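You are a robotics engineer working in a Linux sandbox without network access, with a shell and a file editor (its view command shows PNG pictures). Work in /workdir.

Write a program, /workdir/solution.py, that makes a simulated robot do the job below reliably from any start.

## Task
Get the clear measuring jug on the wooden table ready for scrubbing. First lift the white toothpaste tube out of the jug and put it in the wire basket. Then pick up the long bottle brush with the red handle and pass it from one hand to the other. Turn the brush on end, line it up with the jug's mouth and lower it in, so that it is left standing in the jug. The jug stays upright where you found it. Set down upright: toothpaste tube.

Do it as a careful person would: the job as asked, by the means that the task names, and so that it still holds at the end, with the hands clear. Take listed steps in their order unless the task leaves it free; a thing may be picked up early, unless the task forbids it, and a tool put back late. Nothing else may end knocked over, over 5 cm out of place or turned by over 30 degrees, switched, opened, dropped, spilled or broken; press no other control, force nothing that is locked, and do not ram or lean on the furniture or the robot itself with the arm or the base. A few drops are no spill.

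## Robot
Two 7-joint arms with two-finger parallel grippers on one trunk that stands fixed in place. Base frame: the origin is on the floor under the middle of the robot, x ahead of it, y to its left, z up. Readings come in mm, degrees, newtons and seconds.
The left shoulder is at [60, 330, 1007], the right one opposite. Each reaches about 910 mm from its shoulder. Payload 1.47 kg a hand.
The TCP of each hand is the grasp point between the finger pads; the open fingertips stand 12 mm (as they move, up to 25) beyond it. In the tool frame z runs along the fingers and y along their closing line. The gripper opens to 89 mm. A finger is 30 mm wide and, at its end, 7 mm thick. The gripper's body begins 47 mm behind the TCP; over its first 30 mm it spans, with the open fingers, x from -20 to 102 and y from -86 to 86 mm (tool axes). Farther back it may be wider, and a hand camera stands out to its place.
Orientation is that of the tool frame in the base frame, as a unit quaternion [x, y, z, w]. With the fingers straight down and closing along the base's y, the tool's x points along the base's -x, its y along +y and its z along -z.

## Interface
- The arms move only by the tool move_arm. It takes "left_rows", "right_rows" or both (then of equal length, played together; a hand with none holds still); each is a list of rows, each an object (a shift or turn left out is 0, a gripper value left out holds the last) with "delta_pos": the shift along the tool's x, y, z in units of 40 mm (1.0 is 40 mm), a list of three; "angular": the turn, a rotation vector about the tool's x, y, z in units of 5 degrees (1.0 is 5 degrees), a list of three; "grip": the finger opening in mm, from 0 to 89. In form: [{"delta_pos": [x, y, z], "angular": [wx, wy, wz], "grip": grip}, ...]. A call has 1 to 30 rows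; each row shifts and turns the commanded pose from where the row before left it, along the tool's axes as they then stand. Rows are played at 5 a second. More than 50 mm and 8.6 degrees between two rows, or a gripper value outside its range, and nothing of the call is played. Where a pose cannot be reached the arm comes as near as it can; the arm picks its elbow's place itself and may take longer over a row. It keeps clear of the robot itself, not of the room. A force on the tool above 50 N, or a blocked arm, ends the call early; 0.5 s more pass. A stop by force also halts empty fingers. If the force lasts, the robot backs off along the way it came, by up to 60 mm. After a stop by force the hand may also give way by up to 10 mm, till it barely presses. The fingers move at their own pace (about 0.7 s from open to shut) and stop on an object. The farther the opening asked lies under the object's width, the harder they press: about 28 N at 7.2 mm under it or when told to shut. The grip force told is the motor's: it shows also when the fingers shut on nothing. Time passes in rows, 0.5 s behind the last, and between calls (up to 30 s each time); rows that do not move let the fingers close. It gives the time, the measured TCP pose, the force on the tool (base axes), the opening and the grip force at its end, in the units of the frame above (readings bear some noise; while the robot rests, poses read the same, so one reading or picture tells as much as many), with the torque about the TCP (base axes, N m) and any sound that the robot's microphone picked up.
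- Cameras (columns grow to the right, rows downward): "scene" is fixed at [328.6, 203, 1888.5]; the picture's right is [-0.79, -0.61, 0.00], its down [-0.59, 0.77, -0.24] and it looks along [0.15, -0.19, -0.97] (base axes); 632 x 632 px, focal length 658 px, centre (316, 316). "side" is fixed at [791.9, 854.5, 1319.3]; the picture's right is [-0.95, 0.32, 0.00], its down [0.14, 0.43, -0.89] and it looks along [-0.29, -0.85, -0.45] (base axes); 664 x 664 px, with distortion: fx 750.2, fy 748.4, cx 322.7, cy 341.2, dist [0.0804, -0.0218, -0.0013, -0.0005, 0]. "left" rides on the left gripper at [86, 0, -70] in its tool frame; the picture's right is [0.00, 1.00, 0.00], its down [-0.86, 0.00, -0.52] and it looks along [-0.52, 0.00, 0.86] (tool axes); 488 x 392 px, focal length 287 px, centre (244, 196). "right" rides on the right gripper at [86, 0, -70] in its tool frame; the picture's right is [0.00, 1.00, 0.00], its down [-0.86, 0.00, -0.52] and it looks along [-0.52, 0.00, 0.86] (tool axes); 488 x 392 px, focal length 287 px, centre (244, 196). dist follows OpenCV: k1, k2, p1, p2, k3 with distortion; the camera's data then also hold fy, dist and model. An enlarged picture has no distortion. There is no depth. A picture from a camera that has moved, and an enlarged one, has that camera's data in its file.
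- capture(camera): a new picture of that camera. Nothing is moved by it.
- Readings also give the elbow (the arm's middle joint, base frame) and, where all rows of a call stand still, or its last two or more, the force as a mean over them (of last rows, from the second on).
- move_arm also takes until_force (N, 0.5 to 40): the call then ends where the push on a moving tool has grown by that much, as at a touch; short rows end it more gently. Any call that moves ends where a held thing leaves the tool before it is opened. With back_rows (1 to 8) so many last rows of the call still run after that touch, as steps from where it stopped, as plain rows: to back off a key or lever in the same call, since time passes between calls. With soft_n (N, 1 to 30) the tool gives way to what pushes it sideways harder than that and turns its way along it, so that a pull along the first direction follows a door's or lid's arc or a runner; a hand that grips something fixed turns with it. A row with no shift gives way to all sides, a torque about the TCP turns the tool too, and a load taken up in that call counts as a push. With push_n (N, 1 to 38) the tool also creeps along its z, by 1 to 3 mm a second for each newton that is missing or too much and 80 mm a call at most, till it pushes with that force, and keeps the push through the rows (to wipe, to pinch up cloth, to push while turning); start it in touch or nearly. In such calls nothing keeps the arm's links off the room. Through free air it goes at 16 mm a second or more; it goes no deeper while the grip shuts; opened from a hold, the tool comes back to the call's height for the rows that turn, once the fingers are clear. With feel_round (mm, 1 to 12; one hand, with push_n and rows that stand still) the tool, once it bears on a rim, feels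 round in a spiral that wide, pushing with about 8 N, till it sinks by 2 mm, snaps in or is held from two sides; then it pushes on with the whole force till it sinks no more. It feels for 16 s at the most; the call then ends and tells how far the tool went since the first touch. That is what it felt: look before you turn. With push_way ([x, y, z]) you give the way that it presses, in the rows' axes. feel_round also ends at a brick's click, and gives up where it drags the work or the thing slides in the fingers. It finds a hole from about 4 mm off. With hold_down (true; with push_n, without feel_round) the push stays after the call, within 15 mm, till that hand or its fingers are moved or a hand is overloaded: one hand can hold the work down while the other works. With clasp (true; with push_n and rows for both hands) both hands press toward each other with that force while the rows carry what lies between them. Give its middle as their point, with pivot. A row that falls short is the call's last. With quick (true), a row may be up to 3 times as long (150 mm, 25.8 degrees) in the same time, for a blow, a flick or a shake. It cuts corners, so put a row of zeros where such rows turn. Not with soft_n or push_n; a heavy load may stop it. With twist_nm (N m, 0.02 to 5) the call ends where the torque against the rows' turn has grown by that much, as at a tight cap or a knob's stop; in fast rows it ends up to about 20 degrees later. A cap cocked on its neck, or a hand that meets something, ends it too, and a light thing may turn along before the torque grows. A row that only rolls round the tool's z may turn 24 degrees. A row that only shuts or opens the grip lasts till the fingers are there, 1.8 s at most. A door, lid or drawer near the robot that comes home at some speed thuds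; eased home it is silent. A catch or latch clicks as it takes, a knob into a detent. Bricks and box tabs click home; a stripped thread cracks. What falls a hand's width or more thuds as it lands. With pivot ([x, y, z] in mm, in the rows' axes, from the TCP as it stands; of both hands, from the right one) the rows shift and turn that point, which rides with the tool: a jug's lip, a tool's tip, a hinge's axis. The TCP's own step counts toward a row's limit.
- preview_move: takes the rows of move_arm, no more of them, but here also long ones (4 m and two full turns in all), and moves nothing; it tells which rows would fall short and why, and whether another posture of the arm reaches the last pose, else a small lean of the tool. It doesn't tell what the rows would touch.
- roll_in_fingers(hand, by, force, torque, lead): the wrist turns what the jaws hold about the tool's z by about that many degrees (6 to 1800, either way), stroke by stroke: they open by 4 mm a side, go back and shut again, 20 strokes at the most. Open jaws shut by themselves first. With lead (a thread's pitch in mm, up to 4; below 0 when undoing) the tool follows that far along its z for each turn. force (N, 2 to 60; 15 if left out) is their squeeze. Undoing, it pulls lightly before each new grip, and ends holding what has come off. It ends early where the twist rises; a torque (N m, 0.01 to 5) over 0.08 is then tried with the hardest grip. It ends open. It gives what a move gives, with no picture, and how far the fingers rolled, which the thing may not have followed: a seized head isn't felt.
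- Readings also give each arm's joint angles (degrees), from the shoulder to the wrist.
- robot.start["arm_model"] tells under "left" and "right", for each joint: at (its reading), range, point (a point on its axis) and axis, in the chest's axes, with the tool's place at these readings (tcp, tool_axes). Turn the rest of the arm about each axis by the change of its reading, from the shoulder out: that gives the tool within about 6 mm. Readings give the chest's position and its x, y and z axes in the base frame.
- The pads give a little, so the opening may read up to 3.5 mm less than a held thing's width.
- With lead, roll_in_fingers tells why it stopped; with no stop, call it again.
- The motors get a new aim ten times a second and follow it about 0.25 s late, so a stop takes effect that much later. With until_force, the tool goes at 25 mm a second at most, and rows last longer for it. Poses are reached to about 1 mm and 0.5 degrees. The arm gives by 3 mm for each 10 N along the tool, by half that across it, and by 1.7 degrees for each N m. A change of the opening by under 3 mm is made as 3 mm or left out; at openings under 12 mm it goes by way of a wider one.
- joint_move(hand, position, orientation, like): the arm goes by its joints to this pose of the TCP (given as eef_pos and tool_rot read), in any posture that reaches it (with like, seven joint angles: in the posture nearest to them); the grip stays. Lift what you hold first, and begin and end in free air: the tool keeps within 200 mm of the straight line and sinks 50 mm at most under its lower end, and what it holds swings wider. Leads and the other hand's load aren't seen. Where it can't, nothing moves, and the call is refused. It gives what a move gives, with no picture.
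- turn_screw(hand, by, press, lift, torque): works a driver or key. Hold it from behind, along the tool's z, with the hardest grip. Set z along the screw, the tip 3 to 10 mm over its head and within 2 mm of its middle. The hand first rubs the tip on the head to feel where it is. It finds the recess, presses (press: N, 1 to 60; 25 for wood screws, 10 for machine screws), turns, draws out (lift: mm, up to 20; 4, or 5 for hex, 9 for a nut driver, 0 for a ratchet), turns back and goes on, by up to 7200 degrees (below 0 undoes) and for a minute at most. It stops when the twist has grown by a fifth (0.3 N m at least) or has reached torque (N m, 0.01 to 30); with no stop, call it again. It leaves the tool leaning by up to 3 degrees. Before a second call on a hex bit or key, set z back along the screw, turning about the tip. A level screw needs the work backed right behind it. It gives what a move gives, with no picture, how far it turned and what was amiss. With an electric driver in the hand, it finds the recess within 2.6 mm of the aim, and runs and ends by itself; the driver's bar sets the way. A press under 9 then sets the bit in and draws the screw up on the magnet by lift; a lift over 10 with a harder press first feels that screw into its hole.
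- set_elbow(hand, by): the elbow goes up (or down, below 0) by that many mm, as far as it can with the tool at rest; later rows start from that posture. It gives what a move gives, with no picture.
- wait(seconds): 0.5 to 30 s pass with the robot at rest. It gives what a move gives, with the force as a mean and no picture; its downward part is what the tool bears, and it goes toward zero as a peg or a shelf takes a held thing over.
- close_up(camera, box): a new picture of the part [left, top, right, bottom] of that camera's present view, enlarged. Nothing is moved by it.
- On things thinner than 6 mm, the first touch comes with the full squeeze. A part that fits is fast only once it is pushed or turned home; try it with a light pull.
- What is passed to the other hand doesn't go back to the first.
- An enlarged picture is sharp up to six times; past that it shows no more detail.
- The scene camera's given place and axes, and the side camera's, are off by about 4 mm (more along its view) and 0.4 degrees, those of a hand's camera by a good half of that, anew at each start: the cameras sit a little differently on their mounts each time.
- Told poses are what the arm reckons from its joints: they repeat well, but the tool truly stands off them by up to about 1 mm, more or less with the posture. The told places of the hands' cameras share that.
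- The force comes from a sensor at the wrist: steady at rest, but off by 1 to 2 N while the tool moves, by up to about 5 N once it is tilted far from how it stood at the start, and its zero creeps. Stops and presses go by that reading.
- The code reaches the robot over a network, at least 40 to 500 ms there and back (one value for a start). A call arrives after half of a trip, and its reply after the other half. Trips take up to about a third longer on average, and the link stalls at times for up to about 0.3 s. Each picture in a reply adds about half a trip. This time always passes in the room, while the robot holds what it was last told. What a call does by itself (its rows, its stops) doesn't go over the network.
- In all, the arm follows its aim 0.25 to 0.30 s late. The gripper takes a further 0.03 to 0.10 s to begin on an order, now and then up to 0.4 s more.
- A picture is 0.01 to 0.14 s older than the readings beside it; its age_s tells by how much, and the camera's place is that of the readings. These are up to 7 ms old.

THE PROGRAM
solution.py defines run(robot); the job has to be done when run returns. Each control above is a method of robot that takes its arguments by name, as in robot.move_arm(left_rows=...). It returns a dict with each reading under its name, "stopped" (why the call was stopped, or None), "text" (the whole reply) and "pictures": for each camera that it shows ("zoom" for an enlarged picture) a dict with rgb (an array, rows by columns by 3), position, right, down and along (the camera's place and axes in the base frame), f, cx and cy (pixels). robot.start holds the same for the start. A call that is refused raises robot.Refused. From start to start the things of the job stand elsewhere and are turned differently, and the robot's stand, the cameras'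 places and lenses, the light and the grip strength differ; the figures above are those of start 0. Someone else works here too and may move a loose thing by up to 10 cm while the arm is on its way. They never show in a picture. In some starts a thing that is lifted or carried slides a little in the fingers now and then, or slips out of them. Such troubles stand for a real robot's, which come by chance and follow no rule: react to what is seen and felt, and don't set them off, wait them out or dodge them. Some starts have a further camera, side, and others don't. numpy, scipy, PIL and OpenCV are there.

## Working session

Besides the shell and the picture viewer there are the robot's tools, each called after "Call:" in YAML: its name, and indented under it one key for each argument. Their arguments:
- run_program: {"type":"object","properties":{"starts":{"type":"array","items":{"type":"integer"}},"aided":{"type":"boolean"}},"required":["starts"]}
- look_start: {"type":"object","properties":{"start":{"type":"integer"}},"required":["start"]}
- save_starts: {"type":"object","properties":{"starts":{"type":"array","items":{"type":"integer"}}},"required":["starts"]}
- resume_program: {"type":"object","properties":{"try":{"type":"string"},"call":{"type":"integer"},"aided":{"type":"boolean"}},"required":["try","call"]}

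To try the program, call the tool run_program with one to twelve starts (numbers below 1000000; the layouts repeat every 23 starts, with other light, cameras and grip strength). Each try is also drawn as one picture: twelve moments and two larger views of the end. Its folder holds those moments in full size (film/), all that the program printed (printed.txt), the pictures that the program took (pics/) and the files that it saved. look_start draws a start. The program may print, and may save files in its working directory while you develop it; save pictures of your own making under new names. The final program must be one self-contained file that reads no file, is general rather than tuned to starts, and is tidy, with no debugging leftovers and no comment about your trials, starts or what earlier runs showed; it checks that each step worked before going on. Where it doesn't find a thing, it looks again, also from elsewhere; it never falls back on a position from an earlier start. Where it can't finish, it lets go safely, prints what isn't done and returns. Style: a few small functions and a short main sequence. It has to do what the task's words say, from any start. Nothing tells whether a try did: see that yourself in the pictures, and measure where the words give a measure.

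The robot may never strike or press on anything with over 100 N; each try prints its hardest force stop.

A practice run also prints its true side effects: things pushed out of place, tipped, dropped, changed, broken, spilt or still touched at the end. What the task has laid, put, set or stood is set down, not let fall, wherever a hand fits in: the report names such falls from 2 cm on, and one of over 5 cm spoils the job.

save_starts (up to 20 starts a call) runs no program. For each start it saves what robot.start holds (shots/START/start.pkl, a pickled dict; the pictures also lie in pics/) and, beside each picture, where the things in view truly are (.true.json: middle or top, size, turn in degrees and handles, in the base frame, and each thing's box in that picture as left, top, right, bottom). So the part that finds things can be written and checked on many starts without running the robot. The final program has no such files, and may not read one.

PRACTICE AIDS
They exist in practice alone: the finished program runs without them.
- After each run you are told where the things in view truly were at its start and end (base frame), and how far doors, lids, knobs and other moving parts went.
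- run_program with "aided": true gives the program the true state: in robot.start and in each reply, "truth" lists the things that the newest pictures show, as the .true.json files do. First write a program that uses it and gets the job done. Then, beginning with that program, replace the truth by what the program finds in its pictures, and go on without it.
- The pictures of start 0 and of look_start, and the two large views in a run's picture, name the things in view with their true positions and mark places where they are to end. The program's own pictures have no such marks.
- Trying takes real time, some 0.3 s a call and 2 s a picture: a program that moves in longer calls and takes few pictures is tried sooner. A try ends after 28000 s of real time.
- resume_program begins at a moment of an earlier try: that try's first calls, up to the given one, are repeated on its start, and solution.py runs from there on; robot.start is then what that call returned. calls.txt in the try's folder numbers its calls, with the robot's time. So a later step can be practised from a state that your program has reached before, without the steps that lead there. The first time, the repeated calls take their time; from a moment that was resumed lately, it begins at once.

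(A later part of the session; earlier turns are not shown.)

Call:
run_program:
  starts: [0,1,2,3,6,7,9,10]
  aided: true

```text
start 0: the program ran to its end; ended at 103 s after 80 calls; force stops 0; side effects: none; picture: runs/017_start0/film.png
truly, at the start (base frame, mm): toothpaste tube middle [730.0, 131.0, 836.0], turned -90.0 degrees; basket top [506.0, -288.0, 755.0], turned 84.0 degrees; bottle brush middle [576.0, 270.0, 782.0], turned 105.0 degrees; measuring jug middle [730.0, 116.0, 822.0], turned -90.0 degrees; wire basket middle [506.0, -288.0, 825.0], turned 84.0 degrees
truly, at the end (base frame, mm): toothpaste tube middle [521.0, -270.0, 837.0], turned -82.0 degrees; basket top [506.0, -288.0, 755.0], turned 84.0 degrees; bottle brush middle [724.0, 139.0, 915.0], turned -58.0 degrees; measuring jug middle [730.0, 116.0, 822.0], turned -90.0 degrees; navy bottle lid middle [1013.0, 34.0, 922.0], turned to -0.0 degrees (shut 0.0, open 150.0); navy bottle lid middle [995.0, -95.0, 922.0], turned to -0.0 degrees (shut 0.0, open 150.0); cream bottle lid middle [1018.0, 173.0, 882.0], turned to -0.0 degrees (shut 0.0, open 150.0); wet wipe middle [879.0, -136.0, 759.0], its own corners [[890.0, -117.0, 756.0], [925.0, -94.0, 753.0], [830.0, -183.0, 772.0], [838.0, -195.0, 750.0]], 27% lying open; navy bottle middle [1013.0, 34.0, 834.0], turned -98.0 degrees
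truly, parts that move: navy bottle lid turns from 0 (shut) to 150 (open) degrees: -0 at the start, -0 to -0 on the way, -0 at the end; cream bottle lid turns from 0 (shut) to 150 (open) degrees: -0 at the start, -0 to -0 on the way, -0 at the end; yellow bottle lid turns from 0 (shut) to 150 (open) degrees: -0 at the start, -0 to -0 on the way, -0 at the end; navy bottle lid turns from 0 (shut) to 150 (open) degrees: -0 at the start, -0 to -0 on the way, -0 at the end; navy bottle lid turns from 0 (shut) to 150 (open) degrees: -0 at the start, -0 to -0 on the way, -0 at the end
WRONG SPOT toothpaste tube left t 21 rough 0.42 fine 0.50 ok p [709.2 129.8 926.5] x [96.5 25.2  6.9] err [ -5.8   9.8 -15. ] 10deg
move_tube: the toothpaste tube slipped out of the right hand
WRONG SPOT toothpaste tube left t 34 rough 0.47 fine 0.51 ok p [ 507.9 -158.5  754. ] x [ 88.3 -47.    0. ] err [-13.1 111.5  -0.5] 36deg
Done.

start 1: the program ran to its end; ended at 107 s after 87 calls; force stops 0; side effects: none; picture: runs/017_start1/film.png
truly, at the start (base frame, mm): toothpaste tube middle [680.0, -5.0, 836.0], turned -90.0 degrees; basket top [566.0, -420.0, 755.0], turned 103.0 degrees; bottle brush middle [609.0, 288.0, 782.0], turned -175.0 degrees; measuring jug middle [680.0, -20.0, 822.0], turned -90.0 degrees
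truly, at the end (base frame, mm): toothpaste tube middle [584.0, -398.0, 837.0], turned -97.0 degrees; basket top [566.0, -420.0, 755.0], turned 103.0 degrees; bottle brush middle [673.0, 8.0, 915.0], turned -63.0 degrees; measuring jug middle [680.0, -20.0, 822.0], turned -90.0 degrees; navy bottle lid middle [963.0, -102.0, 922.0], turned to -0.0 degrees (shut 0.0, open 150.0); wet wipe middle [828.0, -186.0, 759.0], its own corners [[840.0, -167.0, 756.0], [875.0, -145.0, 753.0], [780.0, -233.0, 772.0], [788.0, -245.0, 750.0]], 27% lying open; yellow bottle lid middle [944.0, 190.0, 907.0], turned to -0.0 degrees (shut 0.0, open 150.0); navy bottle lid middle [944.0, -231.0, 922.0], turned to -0.0 degrees (shut 0.0, open 150.0); cream bottle lid middle [968.0, 37.0, 882.0], turned to -0.0 degrees (shut 0.0, open 150.0)
truly, parts that move: navy bottle lid turns from 0 (shut) to 150 (open) degrees: -0 at the start, -0 to -0 on the way, -0 at the end; cream bottle lid turns from 0 (shut) to 150 (open) degrees: -0 at the start, -0 to -0 on the way, -0 at the end; yellow bottle lid turns from 0 (shut) to 150 (open) degrees: -0 at the start, -0 to -0 on the way, -0 at the end; navy bottle lid turns from 0 (shut) to 150 (open) degrees: -0 at the start, -0 to -0 on the way, -0 at the end; navy bottle lid turns from 0 (shut) to 150 (open) degrees: -0 at the start, -0 to -0 on the way, -0 at the end
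WRONG SPOT basket right t 25 rough 0.42 fine 0.42 ok p [ 540.3 -464.   750. ] x [97.4 22.5  0. ] err [-25.7 -44.    0. ] 90deg
Done.

start 2: the program ran to its end; ended at 124 s after 83 calls; force stops 0; side effects: none; picture: runs/017_start2/film.png
truly, at the start (base frame, mm): toothpaste tube middle [730.0, 119.0, 836.0], turned -90.0 degrees; basket top [536.0, -222.0, 755.0], turned -171.0 degrees; bottle brush middle [514.0, 156.0, 782.0], turned 82.0 degrees; measuring jug middle [730.0, 104.0, 822.0], turned -90.0 degrees; wire basket middle [536.0, -222.0, 825.0], turned -171.0 degrees
truly, at the end (base frame, mm): toothpaste tube middle [535.0, -168.0, 838.0], turned -73.0 degrees; basket top [536.0, -222.0, 755.0], turned -171.0 degrees; bottle brush middle [725.0, 129.0, 915.0], turned -60.0 degrees; measuring jug middle [730.0, 104.0, 822.0], turned -90.0 degrees; wire basket middle [536.0, -222.0, 825.0], turned -171.0 degrees; navy bottle lid middle [1013.0, 22.0, 922.0], turned to -0.0 degrees (shut 0.0, open 150.0); navy bottle lid middle [995.0, -107.0, 922.0], turned to -0.0 degrees (shut 0.0, open 150.0); cream bottle lid middle [1018.0, 161.0, 882.0], turned to -0.0 degrees (shut 0.0, open 150.0); wet wipe middle [878.0, -136.0, 759.0], its own corners [[890.0, -117.0, 756.0], [925.0, -95.0, 753.0], [830.0, -183.0, 772.0], [838.0, -195.0, 750.0]], 27% lying open; navy bottle middle [1013.0, 22.0, 834.0], turned -98.0 degrees
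truly, parts that move: navy bottle lid turns from 0 (shut) to 150 (open) degrees: -0 at the start, -0 to -0 on the way, -0 at the end; cream bottle lid turns from 0 (shut) to 150 (open) degrees: -0 at the start, -0 to -0 on the way, -0 at the end; yellow bottle lid turns from 0 (shut) to 150 (open) degrees: -0 at the start, -0 to -0 on the way, -0 at the end; navy bottle lid turns from 0 (shut) to 150 (open) degrees: -0 at the start, -0 to -0 on the way, -0 at the end; navy bottle lid turns from 0 (shut) to 150 (open) degrees: -0 at the start, -0 to -0 on the way, -0 at the end
WRONG SPOT basket right t 29 rough 0.45 fine 0.45 ok p [ 581.9 -267.6  750. ] x [ 14. -99.   0.] err [ 45.9 -45.6   0. ] 89deg
move_tube: the toothpaste tube slipped out of the right hand
WRONG SPOT toothpaste tube left t 43 rough 0.62 fine 0.64 ok p [ 540.5 -152.2  754. ] x [ 17.9 -98.4   0. ] err [ 5.5 15.8 -1.5] 83deg
REFUSED joint_move right [ 678.1   -1.  1231.2] it found no way there; nothing moved
Done.

start 3: the program ran to its end; ended at 118 s after 86 calls; force stops 0; side effects: none; picture: runs/017_start3/film.png
truly, at the start (base frame, mm): toothpaste tube middle [730.0, 133.0, 836.0], turned -90.0 degrees; basket top [573.0, -214.0, 755.0], turned -84.0 degrees; bottle brush middle [658.0, 334.0, 782.0], turned -27.0 degrees; measuring jug middle [730.0, 118.0, 822.0], turned -90.0 degrees
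truly, at the end (base frame, mm): toothpaste tube middle [593.0, -196.0, 837.0], turned -77.0 degrees; basket top [573.0, -214.0, 755.0], turned -84.0 degrees; bottle brush middle [725.0, 136.0, 915.0], turned -57.0 degrees; measuring jug middle [730.0, 118.0, 822.0], turned -90.0 degrees; wire basket middle [573.0, -214.0, 825.0], turned -84.0 degrees; navy bottle lid middle [1013.0, 36.0, 922.0], turned to -0.0 degrees (shut 0.0, open 150.0); navy bottle lid middle [995.0, -93.0, 922.0], turned to -0.0 degrees (shut 0.0, open 150.0); cream bottle lid middle [1018.0, 175.0, 882.0], turned to -0.0 degrees (shut 0.0, open 150.0); wet wipe middle [878.0, -136.0, 759.0], its own corners [[890.0, -117.0, 756.0], [925.0, -95.0, 753.0], [830.0, -183.0, 772.0], [838.0, -195.0, 750.0]], 27% lying open; navy bottle middle [1013.0, 36.0, 834.0], turned -98.0 degrees
truly, parts that move: navy bottle lid turns from 0 (shut) to 150 (open) degrees: -0 at the start, -0 to -0 on the way, -0 at the end; cream bottle lid turns from 0 (shut) to 150 (open) degrees: -0 at the start, -0 to -0 on the way, -0 at the end; yellow bottle lid turns from 0 (shut) to 150 (open) degrees: -0 at the start, -0 to -0 on the way, -0 at the end; navy bottle lid turns from 0 (shut) to 150 (open) degrees: -0 at the start, -0 to -0 on the way, -0 at the end; navy bottle lid turns from 0 (shut) to 150 (open) degrees: -0 at the start, -0 to -0 on the way, -0 at the end
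WRONG SPOT basket right t 26 rough 0.40 fine 0.40 ok p [ 527.7 -165.3  750. ] x [98.6 16.9  0. ] err [-45.3  48.7   0. ] 86deg
REFUSED joint_move right [ 677.7   -1.2 1230.5] it found no way there; nothing moved
Done.

start 6: the program ran to its end; ended at 124 s after 78 calls; force stops 0; side effects: none; picture: runs/017_start6/film.png
truly, at the start (base frame, mm): toothpaste tube middle [730.0, 108.0, 836.0], turned -90.0 degrees; basket top [582.0, -380.0, 755.0], turned 9.0 degrees; bottle brush middle [513.0, 145.0, 782.0], turned 122.0 degrees; measuring jug middle [730.0, 93.0, 822.0], turned -90.0 degrees; wire basket middle [582.0, -380.0, 825.0], turned 9.0 degrees
truly, at the end (base frame, mm): toothpaste tube middle [600.0, -361.0, 837.0], turned -95.0 degrees; basket top [582.0, -380.0, 755.0], turned 9.0 degrees; bottle brush middle [728.0, 117.0, 915.0], turned -63.0 degrees; measuring jug middle [730.0, 93.0, 822.0], turned -90.0 degrees; navy bottle lid middle [1013.0, 11.0, 922.0], turned to -0.0 degrees (shut 0.0, open 150.0); navy bottle lid middle [995.0, -118.0, 922.0], turned to -0.0 degrees (shut 0.0, open 150.0); cream bottle lid middle [1018.0, 150.0, 882.0], turned to -0.0 degrees (shut 0.0, open 150.0); wet wipe middle [878.0, -136.0, 759.0], its own corners [[890.0, -117.0, 756.0], [925.0, -95.0, 753.0], [830.0, -183.0, 772.0], [838.0, -195.0, 750.0]], 27% lying open; navy bottle middle [1013.0, 11.0, 834.0], turned -98.0 degrees; yellow bottle lid middle [994.0, 303.0, 907.0], turned to -0.0 degrees (shut 0.0, open 150.0)
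truly, parts that move: navy bottle lid turns from 0 (shut) to 150 (open) degrees: -0 at the start, -0 to -0 on the way, -0 at the end; cream bottle lid turns from 0 (shut) to 150 (open) degrees: -0 at the start, -0 to -0 on the way, -0 at the end; yellow bottle lid turns from 0 (shut) to 150 (open) degrees: -0 at the start, -0 to -0 on the way, -0 at the end; navy bottle lid turns from 0 (shut) to 150 (open) degrees: -0 at the start, -0 to -0 on the way, -0 at the end; navy bottle lid turns from 0 (shut) to 150 (open) degrees: -0 at the start, -0 to -0 on the way, -0 at the end
WRONG SPOT toothpaste tube left t 26 rough 0.44 fine 0.51 ok p [704.3 107.3 932.9] x [97.2 22.5  6.9] err [-10.7  12.3  -8.6] 10deg
Done.

start 7: the program ran to its end; ended at 151 s after 104 calls; force stops 0; side effects: none; picture: runs/017_start7/film.png
truly, at the start (base frame, mm): toothpaste tube middle [730.0, 130.0, 836.0], turned -90.0 degrees; basket top [573.0, -114.0, 755.0], turned -178.0 degrees; bottle brush middle [569.0, 223.0, 782.0], turned -99.0 degrees; measuring jug middle [730.0, 115.0, 822.0], turned -90.0 degrees; wire basket middle [573.0, -114.0, 825.0], turned -178.0 degrees
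truly, at the end (base frame, mm): toothpaste tube middle [591.0, -94.0, 837.0], turned -67.0 degrees; basket top [573.0, -114.0, 755.0], turned -178.0 degrees; bottle brush middle [729.0, 134.0, 915.0], turned -57.0 degrees; measuring jug middle [730.0, 115.0, 822.0], turned -90.0 degrees; wire basket middle [573.0, -114.0, 825.0], turned -178.0 degrees; navy bottle lid middle [1013.0, 33.0, 922.0], turned to -0.0 degrees (shut 0.0, open 150.0); navy bottle lid middle [995.0, -95.0, 922.0], turned to -0.0 degrees (shut 0.0, open 150.0); wet wipe middle [879.0, -86.0, 759.0], its own corners [[890.0, -67.0, 756.0], [925.0, -44.0, 753.0], [830.0, -133.0, 772.0], [838.0, -145.0, 750.0]], 27% lying open; cream bottle lid middle [1018.0, 173.0, 882.0], turned to -0.0 degrees (shut 0.0, open 150.0); navy bottle middle [1013.0, 33.0, 834.0], turned -98.0 degrees
truly, parts that move: navy bottle lid turns from 0 (shut) to 150 (open) degrees: -0 at the start, -0 to -0 on the way, -0 at the end; cream bottle lid turns from 0 (shut) to 150 (open) degrees: -0 at the start, -0 to -0 on the way, -0 at the end; yellow bottle lid turns from 0 (shut) to 150 (open) degrees: -0 at the start, -0 to -0 on the way, -0 at the end; navy bottle lid turns from 0 (shut) to 150 (open) degrees: -0 at the start, -0 to -0 on the way, -0 at the end; navy bottle lid turns from 0 (shut) to 150 (open) degrees: -0 at the start, -0 to -0 on the way, -0 at the end
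WRONG SPOT toothpaste tube left t 26 rough 0.39 fine 0.51 ok p [716.2 127.6 908.1] x [96.5 25.   7.4] err [  1.2   7.6 -33.4] 10deg
WRONG SPOT basket right t 30 rough 0.44 fine 0.44 ok p [ 593.  -135.2  750. ] x [96.3 26.8  0. ] err [ 20.  -21.2   0. ] 14deg
move_brush: the brush slipped out of the left hand
Done.

start 9: the program ran to its end; ended at 106 s after 85 calls; force stops 0; side effects: none; picture: runs/017_start9/film.png
truly, at the start (base frame, mm): toothpaste tube middle [780.0, 71.0, 836.0], turned -90.0 degrees; basket top [620.0, -336.0, 755.0], turned -107.0 degrees; bottle brush middle [620.0, 190.0, 782.0], turned 89.0 degrees; measuring jug middle [780.0, 56.0, 822.0], turned -90.0 degrees; wire basket middle [620.0, -336.0, 825.0], turned -107.0 degrees
truly, at the end (base frame, mm): toothpaste tube middle [638.0, -317.0, 837.0], turned -89.0 degrees; basket top [620.0, -336.0, 755.0], turned -107.0 degrees; bottle brush middle [775.0, 76.0, 915.0], turned -73.0 degrees; measuring jug middle [780.0, 56.0, 822.0], turned -90.0 degrees; navy bottle lid middle [1063.0, -26.0, 922.0], turned to -0.0 degrees (shut 0.0, open 150.0); navy bottle lid middle [1044.0, -155.0, 922.0], turned to -0.0 degrees (shut 0.0, open 150.0); yellow bottle lid middle [1044.0, 266.0, 907.0], turned to -0.0 degrees (shut 0.0, open 150.0); cream bottle lid middle [1068.0, 113.0, 882.0], turned to -0.0 degrees (shut 0.0, open 150.0); wet wipe middle [928.0, -186.0, 759.0], its own corners [[940.0, -167.0, 756.0], [975.0, -145.0, 753.0], [880.0, -233.0, 772.0], [888.0, -245.0, 750.0]], 27% lying open; wire basket middle [620.0, -336.0, 825.0], turned -107.0 degrees; navy bottle middle [1063.0, -26.0, 834.0], turned -98.0 degrees
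truly, parts that move: navy bottle lid turns from 0 (shut) to 150 (open) degrees: -0 at the start, -0 to -0 on the way, -0 at the end; cream bottle lid turns from 0 (shut) to 150 (open) degrees: -0 at the start, -0 to -0 on the way, -0 at the end; yellow bottle lid turns from 0 (shut) to 150 (open) degrees: -0 at the start, -0 to -0 on the way, -0 at the end; navy bottle lid turns from 0 (shut) to 150 (open) degrees: -0 at the start, -0 to -0 on the way, -0 at the end; navy bottle lid turns from 0 (shut) to 150 (open) degrees: -0 at the start, -0 to -0 on the way, -0 at the end
Done.

start 10: the program ran to its end; ended at 112 s after 85 calls; force stops 0; side effects: none; picture: runs/017_start10/film.png
truly, at the start (base frame, mm): toothpaste tube middle [730.0, 74.0, 836.0], turned -90.0 degrees; basket top [509.0, -226.0, 755.0], turned 82.0 degrees; bottle brush middle [466.0, 155.0, 782.0], turned -94.0 degrees; measuring jug middle [730.0, 59.0, 822.0], turned -90.0 degrees; wire basket middle [509.0, -226.0, 825.0], turned 82.0 degrees
truly, at the end (base frame, mm): toothpaste tube middle [526.0, -207.0, 837.0], turned -75.0 degrees; basket top [509.0, -226.0, 755.0], turned 82.0 degrees; bottle brush middle [724.0, 80.0, 915.0], turned -60.0 degrees; measuring jug middle [730.0, 59.0, 822.0], turned -90.0 degrees; wire basket middle [509.0, -226.0, 825.0], turned 82.0 degrees; navy bottle lid middle [1013.0, -23.0, 922.0], turned to -0.0 degrees (shut 0.0, open 150.0); navy bottle lid middle [995.0, -151.0, 922.0], turned to -0.0 degrees (shut 0.0, open 150.0); wet wipe middle [879.0, -136.0, 759.0], its own corners [[890.0, -117.0, 756.0], [925.0, -94.0, 753.0], [830.0, -183.0, 772.0], [838.0, -195.0, 750.0]], 27% lying open; cream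 bottle lid middle [1018.0, 117.0, 882.0], turned to -0.0 degrees (shut 0.0, open 150.0); yellow bottle lid middle [994.0, 270.0, 907.0], turned to -0.0 degrees (shut 0.0, open 150.0)
truly, parts that move: navy bottle lid turns from 0 (shut) to 150 (open) degrees: -0 at the start, -0 to -0 on the way, -0 at the end; cream bottle lid turns from 0 (shut) to 150 (open) degrees: -0 at the start, -0 to -0 on the way, -0 at the end; yellow bottle lid turns from 0 (shut) to 150 (open) degrees: -0 at the start, -0 to -0 on the way, -0 at the end; navy bottle lid turns from 0 (shut) to 150 (open) degrees: -0 at the start, -0 to -0 on the way, -0 at the end; navy bottle lid turns from 0 (shut) to 150 (open) degrees: -0 at the start, -0 to -0 on the way, -0 at the end
Done.
```

```bash
cd /workdir && ls && cat build.sh && wc -l dev/*.py && cat dev/a_geom.py dev/b_arm.py
```

```text
build.sh
dev
ev.sh
fake.py
kin.py
log.txt
mont.py
pics
runs
rv.py
shots
solution.py
start0
t1.py
t2.py
t3.py
t4.py
tab.py
tv.py
util.py
v
#!/bin/bash
# build.sh [dev|help|final]
cd /workdir
cat dev/a_geom.py dev/b_arm.py dev/c_see.py dev/d_job.py > solution.py
[ "$1" != final ] && cat dev/z_dev.py >> solution.py
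[ "$1" = help ] && echo "HELP = EXTRA = True" >> solution.py
python3 -c "import solution" 
   57 dev/a_geom.py
   24 dev/arm.py
  118 dev/b_arm.py
   57 dev/base.py
  153 dev/c_see.py
  132 dev/core.py
  313 dev/d_job.py
   42 dev/e1.py
   29 dev/e2.py
  121 dev/e3.py
   28 dev/e4.py
   27 dev/e5.py
   21 dev/e6.py
  122 dev/e7.py
   28 dev/e8.py
   22 dev/tools.py
   72 dev/z_dev.py
 1366 total
"""Put the toothpaste tube into the basket, then pass the brush over and stand it in the jug.

All lengths are in mm and all angles in degrees, in the robot's base frame.
"""
from collections import namedtuple
from itertools import product

import cv2
import numpy as np
from scipy.optimize import least_squares
from scipy.spatial.transform import Rotation

UP = np.array([0.0, 0.0, 1.0])
TABLE = 750.0

Pose = namedtuple("Pose", "p R")


class Trouble(Exception):
    """A step did not work."""


# ---------------------------------------------------------------- geometry

def unit(v):
    return v / np.linalg.norm(v, axis=-1, keepdims=True)


def heading(yaw):
    return np.array([np.cos(np.radians(yaw)), np.sin(np.radians(yaw)), 0.0])


def yaw_of(v):
    return np.degrees(np.arctan2(v[1], v[0]))


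def at(p, z):
    return np.array([p[0], p[1], z], float)


def gap(a, b):
    """Distance seen from above."""
    return np.hypot(*(a - b)[:2])


def frame(z, x):
    """Axes with z as given and x as near to the given x as it can be."""
    z = unit(z)
    x = unit(x - (x @ z) * z)
    return np.column_stack([x, np.cross(z, x), z])


def aim(yaw, pitch):
    """Tool axes pointing along yaw, pitch degrees below level, with the camera on top."""
    ahead, c, s = heading(yaw), np.cos(np.radians(pitch)), np.sin(np.radians(pitch))
    return frame(c * ahead - s * UP, s * ahead + c * UP)


# ---------------------------------------------------------------- arms

Load = namedtuple("Load", "name least rest")  # least: opening under which it is gone; rest: where to put it back


class Arm:
    def __init__(self, robot, side, readings):
        self.robot, self.side, self.readings, self.load = robot, side, readings, None
        model, chest = robot.start["arm_model"][side], np.array(robot.start["chest position"])
        self.home, self.limits = np.array(model["at"]), np.array(model["range"])
        self.points, self.axes = np.array(model["point"]) + chest, unit(np.array(model["axis"]))
        self.tool = Pose(np.array(model["tcp"]) + chest, frame(*np.array(model["tool_axes"])[[2, 0]]))
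        self.shoulder = self.points[0]

    def read(self, name):
        return np.array(self.readings[f"{self.side}_{name}"], float)

    def pose(self):
        return Pose(self.read("eef_pos"), Rotation.from_quat(self.read("tool_rot")).as_matrix())

    def bearing(self, p):
        return yaw_of(p - self.shoulder)

    def forward(self, q):
        """Tool pose at joint angles q, and how far the elbow then stands out to the right of the shoulder."""
        R, t, joints = np.eye(3), np.zeros(3), []
        steps = Rotation.from_rotvec(self.axes * np.radians(q - self.home)[:, None]).as_matrix()
        for point, axis, step in zip(self.points, self.axes, steps):
            joints.append((R @ point + t, R @ axis))
            R, t = R @ step, R @ (point - step @ point) + t
        elbow, hinge = joints[3]
        return Pose(R @ self.tool.p + t, R @ self.tool.R), (self.shoulder - elbow)[1] + 90 * abs(hinge[1]) + 50

    def posture(self, p, R):
        """Joint angles for a pose, the elbow up and away from the wall on the right; None if out of reach."""
        near = self.read("joint angles")
        low, high = self.limits[:, 0] + 8, self.limits[:, 1] - 8
        low[3:6], high[4] = (35, -115, -75), 115

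        def misfit(q):
            tool, width = self.forward(q)
            tilt = Rotation.from_matrix(tool.R @ R.T).as_rotvec()
            wide = max(0.0, width - 120) if self.side == "right" else 0.0
            return np.r_[tool.p - p, 250 * tilt, 0.1 * wide, 0.03 * q[2], 0.01 * q[4], 0.01 * (q - near)]

        swing = -np.sign(self.shoulder[1]) * self.bearing(p - 200 * R[:, 2])
        seeds = [near] + [[swing, 0, 0, 100, 0, 50, roll] for roll in (-120, 0, 120)]
        best = min((least_squares(misfit, np.clip(seed, low, high), bounds=(low, high), max_nfev=40, ftol=1e-4)
                    for seed in seeds), key=lambda result: result.cost)
        return best.x if np.linalg.norm(best.fun[:6]) < 2 else None

    def call(self, control, **args):
        self.readings.update(getattr(self.robot, control)(**args))
        if self.load and ("left the tool" in self.readings["text"] or self.read("opening") < self.load.least):
            name, self.load = self.load.name, None
            raise Trouble(f"the {name} slipped out of the {self.side} hand")
        return self.readings["stopped"]

    def swing(self, p, R):
        """Move through free air, by the joints if the arm finds a way and else in a line."""
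        q = self.posture(p, R)
        if q is None:
            raise Trouble(f"the {self.side} hand cannot reach {np.round(p)}")
        try:
            stopped = self.call("joint_move", hand=self.side, position=p.tolist(), like=q.tolist(),
                                orientation=Rotation.from_matrix(R).as_quat().tolist())
        except self.robot.Refused:
            return self.go(p, R)
        if stopped:
            raise Trouble(stopped)

    def line(self, p, R=None, step=25.0, **guards):
        """Move in a line, step mm to a row; tells why it was stopped, if it was."""
        start = self.pose()
        spin = np.zeros(3) if R is None else Rotation.from_matrix(start.R.T @ R).as_rotvec()
        n = int(max(np.linalg.norm(p - start.p) / step, np.degrees(np.linalg.norm(spin)) / 6)) + 1
        shift = start.R.T @ (p - start.p) / n
        rows = [{"delta_pos": (Rotation.from_rotvec(-spin * i / n).apply(shift) / 40).tolist(),
                 "angular": (np.degrees(spin) / n / 5).tolist()} for i in range(n)]
        for i in range(0, n, 30):
            stopped = self.call("move_arm", **{f"{self.side}_rows": rows[i:i + 30]}, **guards)
            if stopped:
                return stopped

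    def go(self, p, R=None, step=25.0, **guards):
        """A line that has to arrive."""
        stopped = self.line(p, R, step, **guards)
        if stopped or np.linalg.norm(self.pose().p - p) > 12:
            raise Trouble(stopped or f"the {self.side} hand fell short of {np.round(p)}")

    def grip(self, width):
        self.call("move_arm", **{f"{self.side}_rows": [{"grip": float(width)}]})
        return float(self.read("opening"))

    def take(self, name, width, least, most):
        """Close the fingers to width; the thing must stop them between least and most."""
        if not least < self.grip(width) < most:
            raise Trouble(f"the {self.side} hand did not get hold of the {name}")
        self.load = Load(name, least, self.pose())

    def release(self, width):
        self.load = None
        self.grip(width)

    def weight(self):
        self.call("wait", seconds=0.5)
        return -self.read("ft_force")[2]

    def set_down(self, lowest):
        """Lower the load till something bears it; tells whether that happened above the height lowest."""
        hanging = self.weight()
        for _ in range(4):
            touched = self.line(at(self.pose().p, lowest), step=4, until_force=2)
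            if not touched or self.weight() < hanging - 0.5:
                break
        return bool(touched)
```

```bash
cd /workdir && cat dev/c_see.py dev/d_job.py
```

```text
# ---------------------------------------------------------------- vision
# A thing is modelled as groups of marks. A mark is a point on the thing that should show more of one
# colour measure than one or two points beside it. A point is (x, y, z, across) in the thing's own axes,
# where "across" is a step at right angles to both the line of sight and the thing's round axis.

Marks = namedtuple("Marks", "measure contrast weight inner outers")
Shape = namedtuple("Shape", "name axis middle radius needed marks")


def points(x=0, y=0, z=0, across=0, near=0):
    return np.stack(np.broadcast_arrays(x, y, z, across, near, 1.0), -1).reshape(-1, 6).astype(np.float32)


def marks(measure, contrast, weight, place, inner, *outers):
    return Marks(measure, contrast, weight, place(inner), [place(d) for d in outers])


SIDES = np.array([[-1], [1]])


def tube_shape():
    """Origin under the cap, z up, the blue crimp along y."""
    flat, round_, along = np.linspace(95, 155, 5), np.linspace(15, 55, 3), np.linspace(-22, 22, 5)
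    edge = lambda d: points(y=SIDES * (17.5 + flat / 15.7 + d), z=flat)
    body = lambda d: points(z=round_, across=SIDES * (18.5 + d))
    top = lambda d: points(y=along, z=162.5 + d)
    foot = lambda d: points(z=-d, across=7 * SIDES, near=16)
    return Shape("toothpaste tube", UP, 100 * UP, 110, 0.5, [
        marks("pale", 0.4, 1, edge, -2, 2), marks("pale", 0.4, 1.5, edge, -12, 8), marks("pale", 0.4, 1, body, -8, 6),
        marks("pale", 0.4, 1, top, -12, 12), marks("pale", 0.4, 0.5, foot, -5, 6), marks("blue", 0.3, 2, top, 0, -9, 9)])


def jug_shape():
    """Origin in the middle of the foot, z up."""
    turn, height = np.radians(np.arange(0, 360, 12)), np.linspace(20, 130, 6)
    rim = lambda d: points((58.5 + d) * np.cos(turn), (58.5 + d) * np.sin(turn), 144)
    wall = lambda d: points(z=height, across=SIDES * (50 + height / 16 + d))
    return Shape("jug", UP, 90 * UP, 110, 0.4, [
        marks("pale", 0.1, 1.5, rim, 0, -4, 4), marks("blue", 0.2, 1, rim, -5, 5),
        marks("blue", 0.2, 0.5, wall, -2, 2), marks("blue", 0.2, 1, wall, -9, 9)])


def basket_shape():
    """Origin in the middle of the foot, z up, the long side along x."""
    long, short = np.linspace(-120, 120, 9), np.linspace(-80, 80, 7)
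    rim = lambda d: np.vstack([points(long, SIDES * (107 + d), 147), points(SIDES * (147 + d), short, 147)])
    return Shape("basket", UP, 90 * UP, 230, 0.4, [
        marks("wire", 0.1, 1, rim, 0, -8, 8), marks("mesh", 0.03, 1, rim, -22, 22)])


def brush_shape():
    """Origin in the middle of the handle, x toward the bristles."""
    grip, ends = np.linspace(-45, 50, 7), np.array([-1, 1])
    handle = lambda d: points(grip, across=SIDES * (np.interp(grip, [0, 30, 56], [11, 10, 7]) + d))
    end = lambda d: points(ends * (55.5 + d), across=3 * SIDES)
    stem = lambda d: points(np.linspace(65, 140, 6), across=d)
    head = lambda d: points(np.linspace(160, 260, 8), across=SIDES * (26 + d))
    return Shape("brush", heading(0), 100 * heading(0), 190, 0.5, [
        marks("red", 0.3, 1, handle, -2, 2), marks("red", 0.3, 2, handle, -7, 8),
        marks("red", 0.3, 0.5, end, -3, 3), marks("red", 0.3, 0.5, end, -14, 14),
        marks("line", 0.2, 1, stem, 0, -7, 7), marks("busy", 0.1, 2, head, -12, 12)])


TUBE, JUG, BASKET, BRUSH = tube_shape(), jug_shape(), basket_shape(), brush_shape()


def measures(picture, pixel):
    """Log-colour images, whose differences depend on neither exposure nor colour cast. pixel: px per mm."""
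    blur = lambda image, mm: cv2.GaussianBlur(image, (0, 0), max(0.6, mm * pixel))
    r, g, b = cv2.split(np.log(blur(picture["rgb"].astype(np.float32), 0.5) + 10))
    size = 2 * int(5 * pixel) + 3
    wire = cv2.morphologyEx(2 * b - r, cv2.MORPH_TOPHAT, np.ones((size, size), np.uint8))
    detail = np.abs(g - np.log(cv2.medianBlur(picture["rgb"], size)[..., 1] + np.float32(10)))
    return {"pale": b, "blue": b - r, "red": r - g + 0.4 * (b - g), "line": blur(detail, 1), "busy": blur(np.minimum(detail, 0.4), 4),
            "wire": blur(wire, 1.5), "mesh": blur(np.minimum(wire, 0.5), 9)}


def lens(picture):
    """Matrix that takes an offset from the camera to pixel coordinates."""
    K = np.array([[picture["f"], 0, picture["cx"] - 0.5], [0, picture["f"], picture["cy"] - 0.5], [0, 0, 1]])
    return K @ np.array([picture["right"], picture["down"], picture["along"]])


def agreement(shape, picture, images, p, R):
    """How well the picture bears out each of many poses: about 0 for chance, 1 at best."""
    sight = p - picture["position"]
    across = unit(np.cross(R @ shape.axis, sight))
    view = (lens(picture) @ np.dstack([R, across, np.cross(R @ shape.axis, across), sight])).astype(np.float32)

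    def sample(measure, places):
        u, v, depth = (view[:, i] @ places.T for i in range(3))
        depth = np.maximum(depth, 1)
        return cv2.remap(images[measure], u / depth, v / depth, cv2.INTER_LINEAR, borderValue=np.nan)

    total = 0
    for group in shape.marks:
        excess = sample(group.measure, group.inner) - np.max([sample(group.measure, o) for o in group.outers], 0)
        evidence = np.nan_to_num(np.tanh(excess / group.contrast))
        total += group.weight * np.maximum(evidence, -0.25 if len(group.outers) == 2 else -1).mean(1)
    return total / sum(group.weight for group in shape.marks)


def fit(shape, pictures, guess, span, axes):
    """Best pose and its agreement, within span (three shifts, three turns) of guess along and about axes."""
    middle = guess.p + guess.R @ shape.middle
    images = [measures(pic, pic["f"] / np.linalg.norm(middle - pic["position"])) for pic in pictures]
    span, random = np.array(span, float), np.random.default_rng(0)

    def poses(trials):
        turns = Rotation.from_euler("xyz", trials[:, 3:], degrees=True).as_matrix()
        return guess.p + trials[:, :3] @ axes.T, axes @ turns @ (axes.T @ guess.R)

    def rate(trials):
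        parts = [poses(part) for part in np.array_split(trials, len(trials) // 5000 + 1)]
        return np.concatenate([np.mean([agreement(shape, *seen, *part) for seen in zip(pictures, images)], 0)
                               for part in parts])

    trials = random.uniform(-span, span, (int(np.clip(np.prod(1 + span / 3), 2000, 80000)), 6))
    scores = rate(trials)
    for keep, spread in zip((150, 90, 50, 25, 12, 6, 3, 2, 1), (12, 9, 6, 4, 3, 2, 1.5, 1, 0.5)):
        parents = trials[np.argsort(-scores)[:keep]]
        steps = random.normal(size=(keep, 3000 // (keep + 8), 6)) * np.minimum(spread, span / 2)
        steps *= random.uniform(0.1, 1, steps.shape)
        steps[:, 0] = 0
        children = np.clip(parents[:, None] + steps, -span, span)
        rated = rate(children.reshape(-1, 6)).reshape(keep, -1)
        trials, scores = children[np.arange(keep), rated.argmax(1)], rated.max(1)
    p, R = poses(trials)
    return Pose(p[0], R[0]), scores[0]


def enlarged(robot, camera, picture, centre, radius):
    """A close-up of a ball round centre, or the picture as it is where that would gain little."""
    u, v, depth = lens(picture) @ (centre - picture["position"])
    height, width = picture["rgb"].shape[:2]
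    half = max(radius * picture["f"] / max(depth, 1), 50)
    if depth < 1 or not (0 < u / depth < width and 0 < v / depth < height) or 2.4 * half > height:
        return picture
    left, top = np.clip(u / depth - half, 0, width - 2 * half), np.clip(v / depth - half, 0, height - 2 * half)
    box = [int(edge) for edge in (left, top, left + 2 * half, top + 2 * half)]
    return robot.close_up(camera=camera, box=box)["pictures"]["zoom"]


def spot(robot, shape, cameras, guess, span, axes=np.eye(3)):
    """The pose of a thing in new pictures of these cameras, or None where it is not clearly seen."""
    pictures = [robot.capture(camera=camera)["pictures"][camera] for camera in cameras]
    rough, _ = fit(shape, pictures, guess, span, axes)
    middle = rough.p + rough.R @ shape.middle
    pictures = [enlarged(robot, *view, middle, shape.radius) for view in zip(cameras, pictures)]
    pose, score = fit(shape, pictures, rough, np.minimum(span, 10), axes)
    return pose if score >= shape.needed else None


# ---------------------------------------------------------------- looking for things

TUBE_LENGTH, TUBE_HOLD, BRUSH_TIP, STEM_HOLD, HANDLE_HOLD = 165, 150, 275, 85, -10
FLOOR, RIM = TABLE + 4, TABLE + 150

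# How each thing rests on the table, and how far it may be turned about the vertical.
RESTING = {TUBE.name: (FLOOR, np.eye(3), 90), JUG.name: (TABLE, np.eye(3), 0), BASKET.name: (TABLE, np.eye(3), 90),
           BRUSH.name: (TABLE + 12, Rotation.from_euler("y", -4.5, degrees=True).as_matrix(), 180)}

VIEWS = {side: [Pose(np.array(p, float), aim(yaw, pitch)) for p, yaw, pitch in views] for side, views in {
    "left": [((480, 260, 1200), -5, 48), ((520, 130, 1170), -15, 55), ((620, 420, 1120), -55, 35),
             ((450, 480, 1170), 0, 50), ((420, 220, 1080), -20, 30)],
    "right": [((520, -250, 1250), 5, 62), ((480, -20, 1100), 10, 35), ((430, -130, 1100), -30, 40),
              ((620, -170, 1200), 30, 50)]}.items()}


class Cell:
    """The robot, and where things were last seen."""

    def __init__(self, robot):
        readings = dict(robot.start)
        self.robot, self.left, self.right = robot, Arm(robot, "left", readings), Arm(robot, "right", readings)
        self.seen, self.passed = {}, False

    def look(self, shape, cameras, near=None):
        """Look for a thing at rest, near a place or on the whole table, with one camera after the other."""
        height, R, turned = RESTING[shape.name]
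        centre, reach = ((650, 50), (330, 600)) if near is None else (near, (130, 130))
        for camera in cameras:
            pose = spot(self.robot, shape, [camera], Pose(at(centre, height), R), (*reach, 0, 0, 0, turned))
            if pose:
                self.seen[shape.name] = pose
                return pose

    def find(self, shape, arm):
        """Look for a thing from one viewpoint after the other."""
        for view in VIEWS[arm.side]:
            if np.linalg.norm(arm.pose().p - view.p) > 5:
                arm.swing(*view)
            pose = self.look(shape, (arm.side, "scene"))
            if pose:
                return pose
        raise Trouble(f"the {shape.name} was not found")

    def reach_for(self, arm, shape, pose, plan, stand_offs):
        """Close in on a thing, seeing it anew at each stand-off, till the fingers are round it."""
        for _ in range(3):
            grip, opening = plan(self, arm, pose)
            for move, (back, above) in zip((arm.swing, arm.go), stand_offs):
                move(grip.p - back * grip.R[:, 2] + above * UP, grip.R)
                if abs(arm.read("opening") - opening) > 3:
                    arm.grip(opening)
                pose = self.look(shape, [arm.side], pose.p) or self.look(shape, ["scene"], pose.p)
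                if not pose:
                    raise Trouble(f"the {shape.name} is no longer where it was")
                aimed, (grip, _) = grip, plan(self, arm, pose)
                if gap(aimed.p, grip.p) > back / 5 + 5 or np.trace(aimed.R.T @ grip.R) < 2.8:
                    break
            else:
                arm.go(*grip, step=5, until_force=5)
                return pose
            rise(arm)
        raise Trouble(f"the {shape.name} does not stay in one place")

    def clearance(self, places):
        """Distance of each place from the jug and the basket."""
        jug, basket = self.seen[JUG.name], self.seen[BASKET.name]
        beside = np.minimum(np.hypot(*(places - jug.p).T[:2]) - 62,
                            np.max(np.abs((places - basket.p) @ basket.R)[:, :2] - (150, 110), 1))
        return np.maximum(beside, places[:, 2] - RIM)


def rise(arm):
    """Lift a low hand straight up till it is above everything on the table."""
    p = arm.pose().p
    if p[2] < RIM + 90:
        arm.line(at(p, RIM + 100))


def carried(arm, held):
    """Base-frame pose of a thing whose pose in the tool frame is held."""
    tool = arm.pose()
    return Pose(tool.p + tool.R @ held.p, tool.R @ held.R)


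def in_tool(arm, pose):
    tool = arm.pose()
    return Pose(tool.R.T @ (pose.p - tool.p), tool.R.T @ pose.R)


# ---------------------------------------------------------------- the tube

def tube_grip(cell, arm, tube):
    """Across the crimp's width if the hand can come from a flat side, else across its thickness."""
    yaw = (yaw_of(tube.R[:, 0]) + 15) % 180 - 15
    yaw, opening = (yaw, 72) if yaw < 75 else (yaw - 90, 40)
    return Pose(tube.p + TUBE_HOLD * UP, aim(max(yaw, -5), 35)), opening


def lift_tube(cell, tube):
    arm = cell.right
    tube = cell.reach_for(arm, TUBE, tube, tube_grip, ((110, 25), (35, 20)))
    arm.take(TUBE.name, *((50, 52.5, 60) if arm.read("opening") > 60 else (6, 8.5, 20)))
    held, yaw = in_tool(arm, tube), arm.bearing(tube.p)
    arm.go(at(tube.p - 18 * heading(yaw), RIM + TUBE_HOLD + 42), aim(0.7 * yaw, 35), step=20)
    hanging = spot(cell.robot, TUBE, ["left"], carried(arm, held), (8, 8, 45, 3, 3, 5))
    if hanging and carried(arm, held).p[2] - hanging.p[2] > 17:
        raise Trouble("the tube has slid down in the fingers")


def set_tube_in_basket(cell):
    arm = cell.right
    for _ in range(3):
        aimed = cell.seen[BASKET.name].p
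        place = aimed + 25 * heading(45)
        R = aim(arm.bearing(place), 35)
        arm.swing(at(place, RIM + TUBE_HOLD + 42), R)
        basket = cell.look(BASKET, (arm.side, "scene", "left"), aimed)
        if basket and gap(basket.p, aimed) < 25:
            break
    else:
        raise Trouble("the basket was not seen under the hand")
    arm.go(at(place, FLOOR + TUBE_HOLD + 45))
    if not arm.set_down(FLOOR + TUBE_HOLD - 15):
        raise Trouble("the tube did not touch the basket's floor")
    arm.release(arm.read("opening") + 20)
    rise(arm)
    arm.swing(at(place - 90 * heading(arm.bearing(place)), RIM + 150), R)
    return cell.look(TUBE, (arm.side, "scene"), place)


def in_basket(cell, tube):
    basket = cell.seen[BASKET.name]
    return np.all(np.abs((tube.p - basket.p) @ basket.R)[:2] < (135, 95))


def move_tube(cell):
    cell.left.swing(np.array([470.0, 350.0, 1110.0]), aim(-38, 15))
    cell.find(BASKET, cell.right)
    tube = cell.look(TUBE, ["left"]) or cell.find(TUBE, cell.right)
    if not in_basket(cell, tube):
        lift_tube(cell, tube)
        tube = set_tube_in_basket(cell)
        if not (tube and in_basket(cell, tube)):
            raise Trouble("the tube was not seen standing in the basket")


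# ---------------------------------------------------------------- the brush

# The hand as balls in the tool frame: x, y, z, radius.
HAND = np.array([(0, 22, 0, 16), (0, -22, 0, 16), (0, 42, -45, 20), (0, -42, -45, 20), (0, 25, -95, 38),
                 (0, -25, -95, 38), (0, 0, -150, 48), (0, 0, -210, 60), (86, 0, -75, 25),
                 (-55, 0, -125, 22)], float)

MEETING, MEETING_WAY = np.array([560.0, 165.0, 1020.0]), heading(110)


def brush_grip(cell, arm, brush):
    """The reachable grip on the stem that keeps best clear of the jug and the basket with the least lean."""
    way = unit(at(brush.R[:, 0], 0))
    stem, across, options = brush.p + STEM_HOLD * brush.R[:, 0], np.cross(UP, way), []
    for side, along, sideways in product((-1, 1), (0, 0.3, -0.3), (0, 0.3, -0.3)):
        R = frame(along * way + sideways * across - UP, side * way)
        lowest = np.abs(R[2]) @ (15, 22, 24)
        p = stem + (TABLE + 3 + lowest - stem[2]) / R[2, 2] * R[:, 2]
        balls = np.vstack([p + (HAND[:, :3] - (0, 0, back)) @ R.T for back in (0, 50)])
        room = np.min(cell.clearance(balls) - np.tile(HAND[:, 3], 2))
        camera_at_handle = side < 0
        if (camera_at_handle and along >= 0) if arm is cell.right else not (camera_at_handle and along > 0):
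            turn = np.degrees(Rotation.from_matrix(arm.pose().R.T @ R).magnitude())
            cost = 30 * (abs(along) + abs(sideways)) + 0.08 * turn - min(room, 45)
            options.append((cost, Pose(p, R)))
    for _, grip in sorted(options, key=lambda option: option[0]):
        if all(arm.posture(grip.p - back * grip.R[:, 2], grip.R) is not None for back in (0, 200)):
            return grip, 34
    raise Trouble(f"the {arm.side} hand cannot reach the brush")


def pinched(arm, brush):
    """Pose of the brush in the tool frame, once the flat pads have drawn it into the plane between them."""
    held, flat = in_tool(arm, brush), np.array([1, 0, 1])
    return Pose(held.p * flat, frame(np.array([0.0, 1.0, 0.0]), held.R[:, 0]))


def lift_brush(cell, arm, brush):
    """Pick the brush up by its stem; gives its pose in the tool frame."""
    brush = cell.reach_for(arm, BRUSH, brush, brush_grip, ((190, 0), (50, 0)))
    arm.take(BRUSH.name, 0, 1.5, 8)
    held, tool = pinched(arm, brush), arm.pose()
    arm.go(tool.p - 210 * tool.R[:, 2])
    return held


def measure_brush(cell, arm, held):
    """Where the brush really is in the fingers of arm, as both hand cameras see it."""
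    other = "left" if arm is cell.right else "right"
    brush = spot(cell.robot, BRUSH, [other], carried(arm, held), (30, 0, 45, 0, 30, 0), arm.pose().R)
    if not brush:
        raise Trouble(f"the brush was not seen in the {arm.side} hand")
    return brush


def receiving(handle, way, back):
    """Pose of the right hand, back mm short of taking a handle that points along way."""
    R = frame(np.cross(way, UP) + 0.27 * way - 0.2 * UP, -way)
    return Pose(handle + HANDLE_HOLD * way - back * R[:, 2], R)


def pass_brush(cell, held):
    """Give the brush from the left hand to the right; gives its pose in the right tool frame."""
    left, right = cell.left, cell.right
    down = unit(0.36 * np.cross(UP, MEETING_WAY) - UP)
    way = held.R[:, 0]
    R = frame(down, MEETING_WAY) @ frame(UP - (UP @ way) * way, way).T
    left.swing(MEETING - R @ (held.p + STEM_HOLD * way), R)
    right.swing(*receiving(MEETING - STEM_HOLD * MEETING_WAY, MEETING_WAY, 110))
    brush = measure_brush(cell, left, held)
    right.go(*receiving(brush.p, brush.R[:, 0], 50))
    right.go(*receiving(brush.p, brush.R[:, 0], 2), step=12)
    right.take(BRUSH.name, 0, 12, 28)
    held = pinched(right, brush)
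    left.release(45)
    cell.passed = True
    left.line(left.pose().p - 60 * R[:, 2], step=20)
    return held


def fetch_brush(cell):
    """Get the brush into the right hand by way of the left; gives its pose in the right tool frame."""
    cell.right.swing(*receiving(MEETING + (-90, -310, 90), MEETING_WAY, 0))
    cell.right.grip(55)
    cell.find(JUG, cell.left)
    brush = cell.find(BRUSH, cell.left)
    return pass_brush(cell, lift_brush(cell, cell.left, brush))


def upended(arm, held, jug, height):
    """Tool pose that holds the brush on end over the jug, its tip at height."""
    ahead = heading(arm.bearing(jug.p))
    R = frame(-UP, ahead) @ frame(held.R[:, 0], UP).T
    return Pose(at(jug.p, height) - R @ (held.p + BRUSH_TIP * held.R[:, 0]), R)


def stand_brush(cell, held):
    left, right = cell.left, cell.right
    left.swing(np.array([430.0, 470.0, 1200.0]), aim(-20, 50))
    free = upended(right, held, Pose(np.array([680.0, 0.0, 0.0]), None), RIM + 45)
    right.swing(free.p, right.pose().R)
    right.swing(*free)
    jug = cell.seen[JUG.name]
    right.swing(*upended(right, held, jug, RIM + 35))
    yaw = right.bearing(jug.p)
    left.grip(89)
    left.swing(at(jug.p + 290 * heading(yaw + 80), RIM + 240), aim(yaw - 100, -5))
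    for _ in range(4):
        jug = cell.look(JUG, ["left", "scene"], jug.p)
        if not jug:
            raise Trouble("the jug was not seen under the brush")
        brush = measure_brush(cell, right, held)
        held = in_tool(right, brush)
        if max(gap(brush.p + s * brush.R[:, 0], jug.p) for s in (150, BRUSH_TIP)) < 5:
            break
        right.go(*upended(right, held, jug, RIM + 25), step=15)
    bottom = upended(right, held, jug, FLOOR).p[2]
    if not right.set_down(bottom - 15) or right.pose().p[2] > bottom + 40:
        raise Trouble("the brush did not reach the jug's floor")
    standing = carried(right, held)
    right.release(70)
    tool = right.pose()
    right.line(tool.p - 110 * tool.R[:, 2], step=10)
    brush = spot(cell.robot, BRUSH, ["left", "right"], standing, (110, 110, 25, 25, 25, 0))
    if not brush or gap(brush.p + BRUSH_TIP * brush.R[:, 0], jug.p) > 45:
        raise Trouble("the brush was not seen standing in the jug")


def move_brush(cell):
    stand_brush(cell, fetch_brush(cell))


# ---------------------------------------------------------------- the job

def let_go(cell):
    """Put back whatever is held and bring both hands up."""
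    for arm in (cell.right, cell.left):
        if arm.load:
            rest = arm.load.rest
            arm.swing(at(rest.p, arm.pose().p[2] - 15), rest.R)
            arm.go(rest.p + 50 * UP)
            arm.set_down(rest.p[2] - 5)
        arm.release(max(arm.read("opening") + 20, 40) if arm.read("opening") < 65 else arm.read("opening"))
        rise(arm)


def attempt(cell, step, tries=5):
    for _ in range(tries):
        try:
            step(cell)
            return True
        except (Trouble, cell.robot.Refused) as trouble:
            print(f"{step.__name__}: {trouble}")
            let_go(cell)
    return False


def run(robot):
    cell = Cell(robot)
    if not attempt(cell, move_tube):
        print("Not done: the tube is not standing in the basket, and the brush is not in the jug.")
    elif not attempt(cell, move_brush):
        print("Not done: the brush is not standing in the jug.")
    else:
        print("Done.")
```

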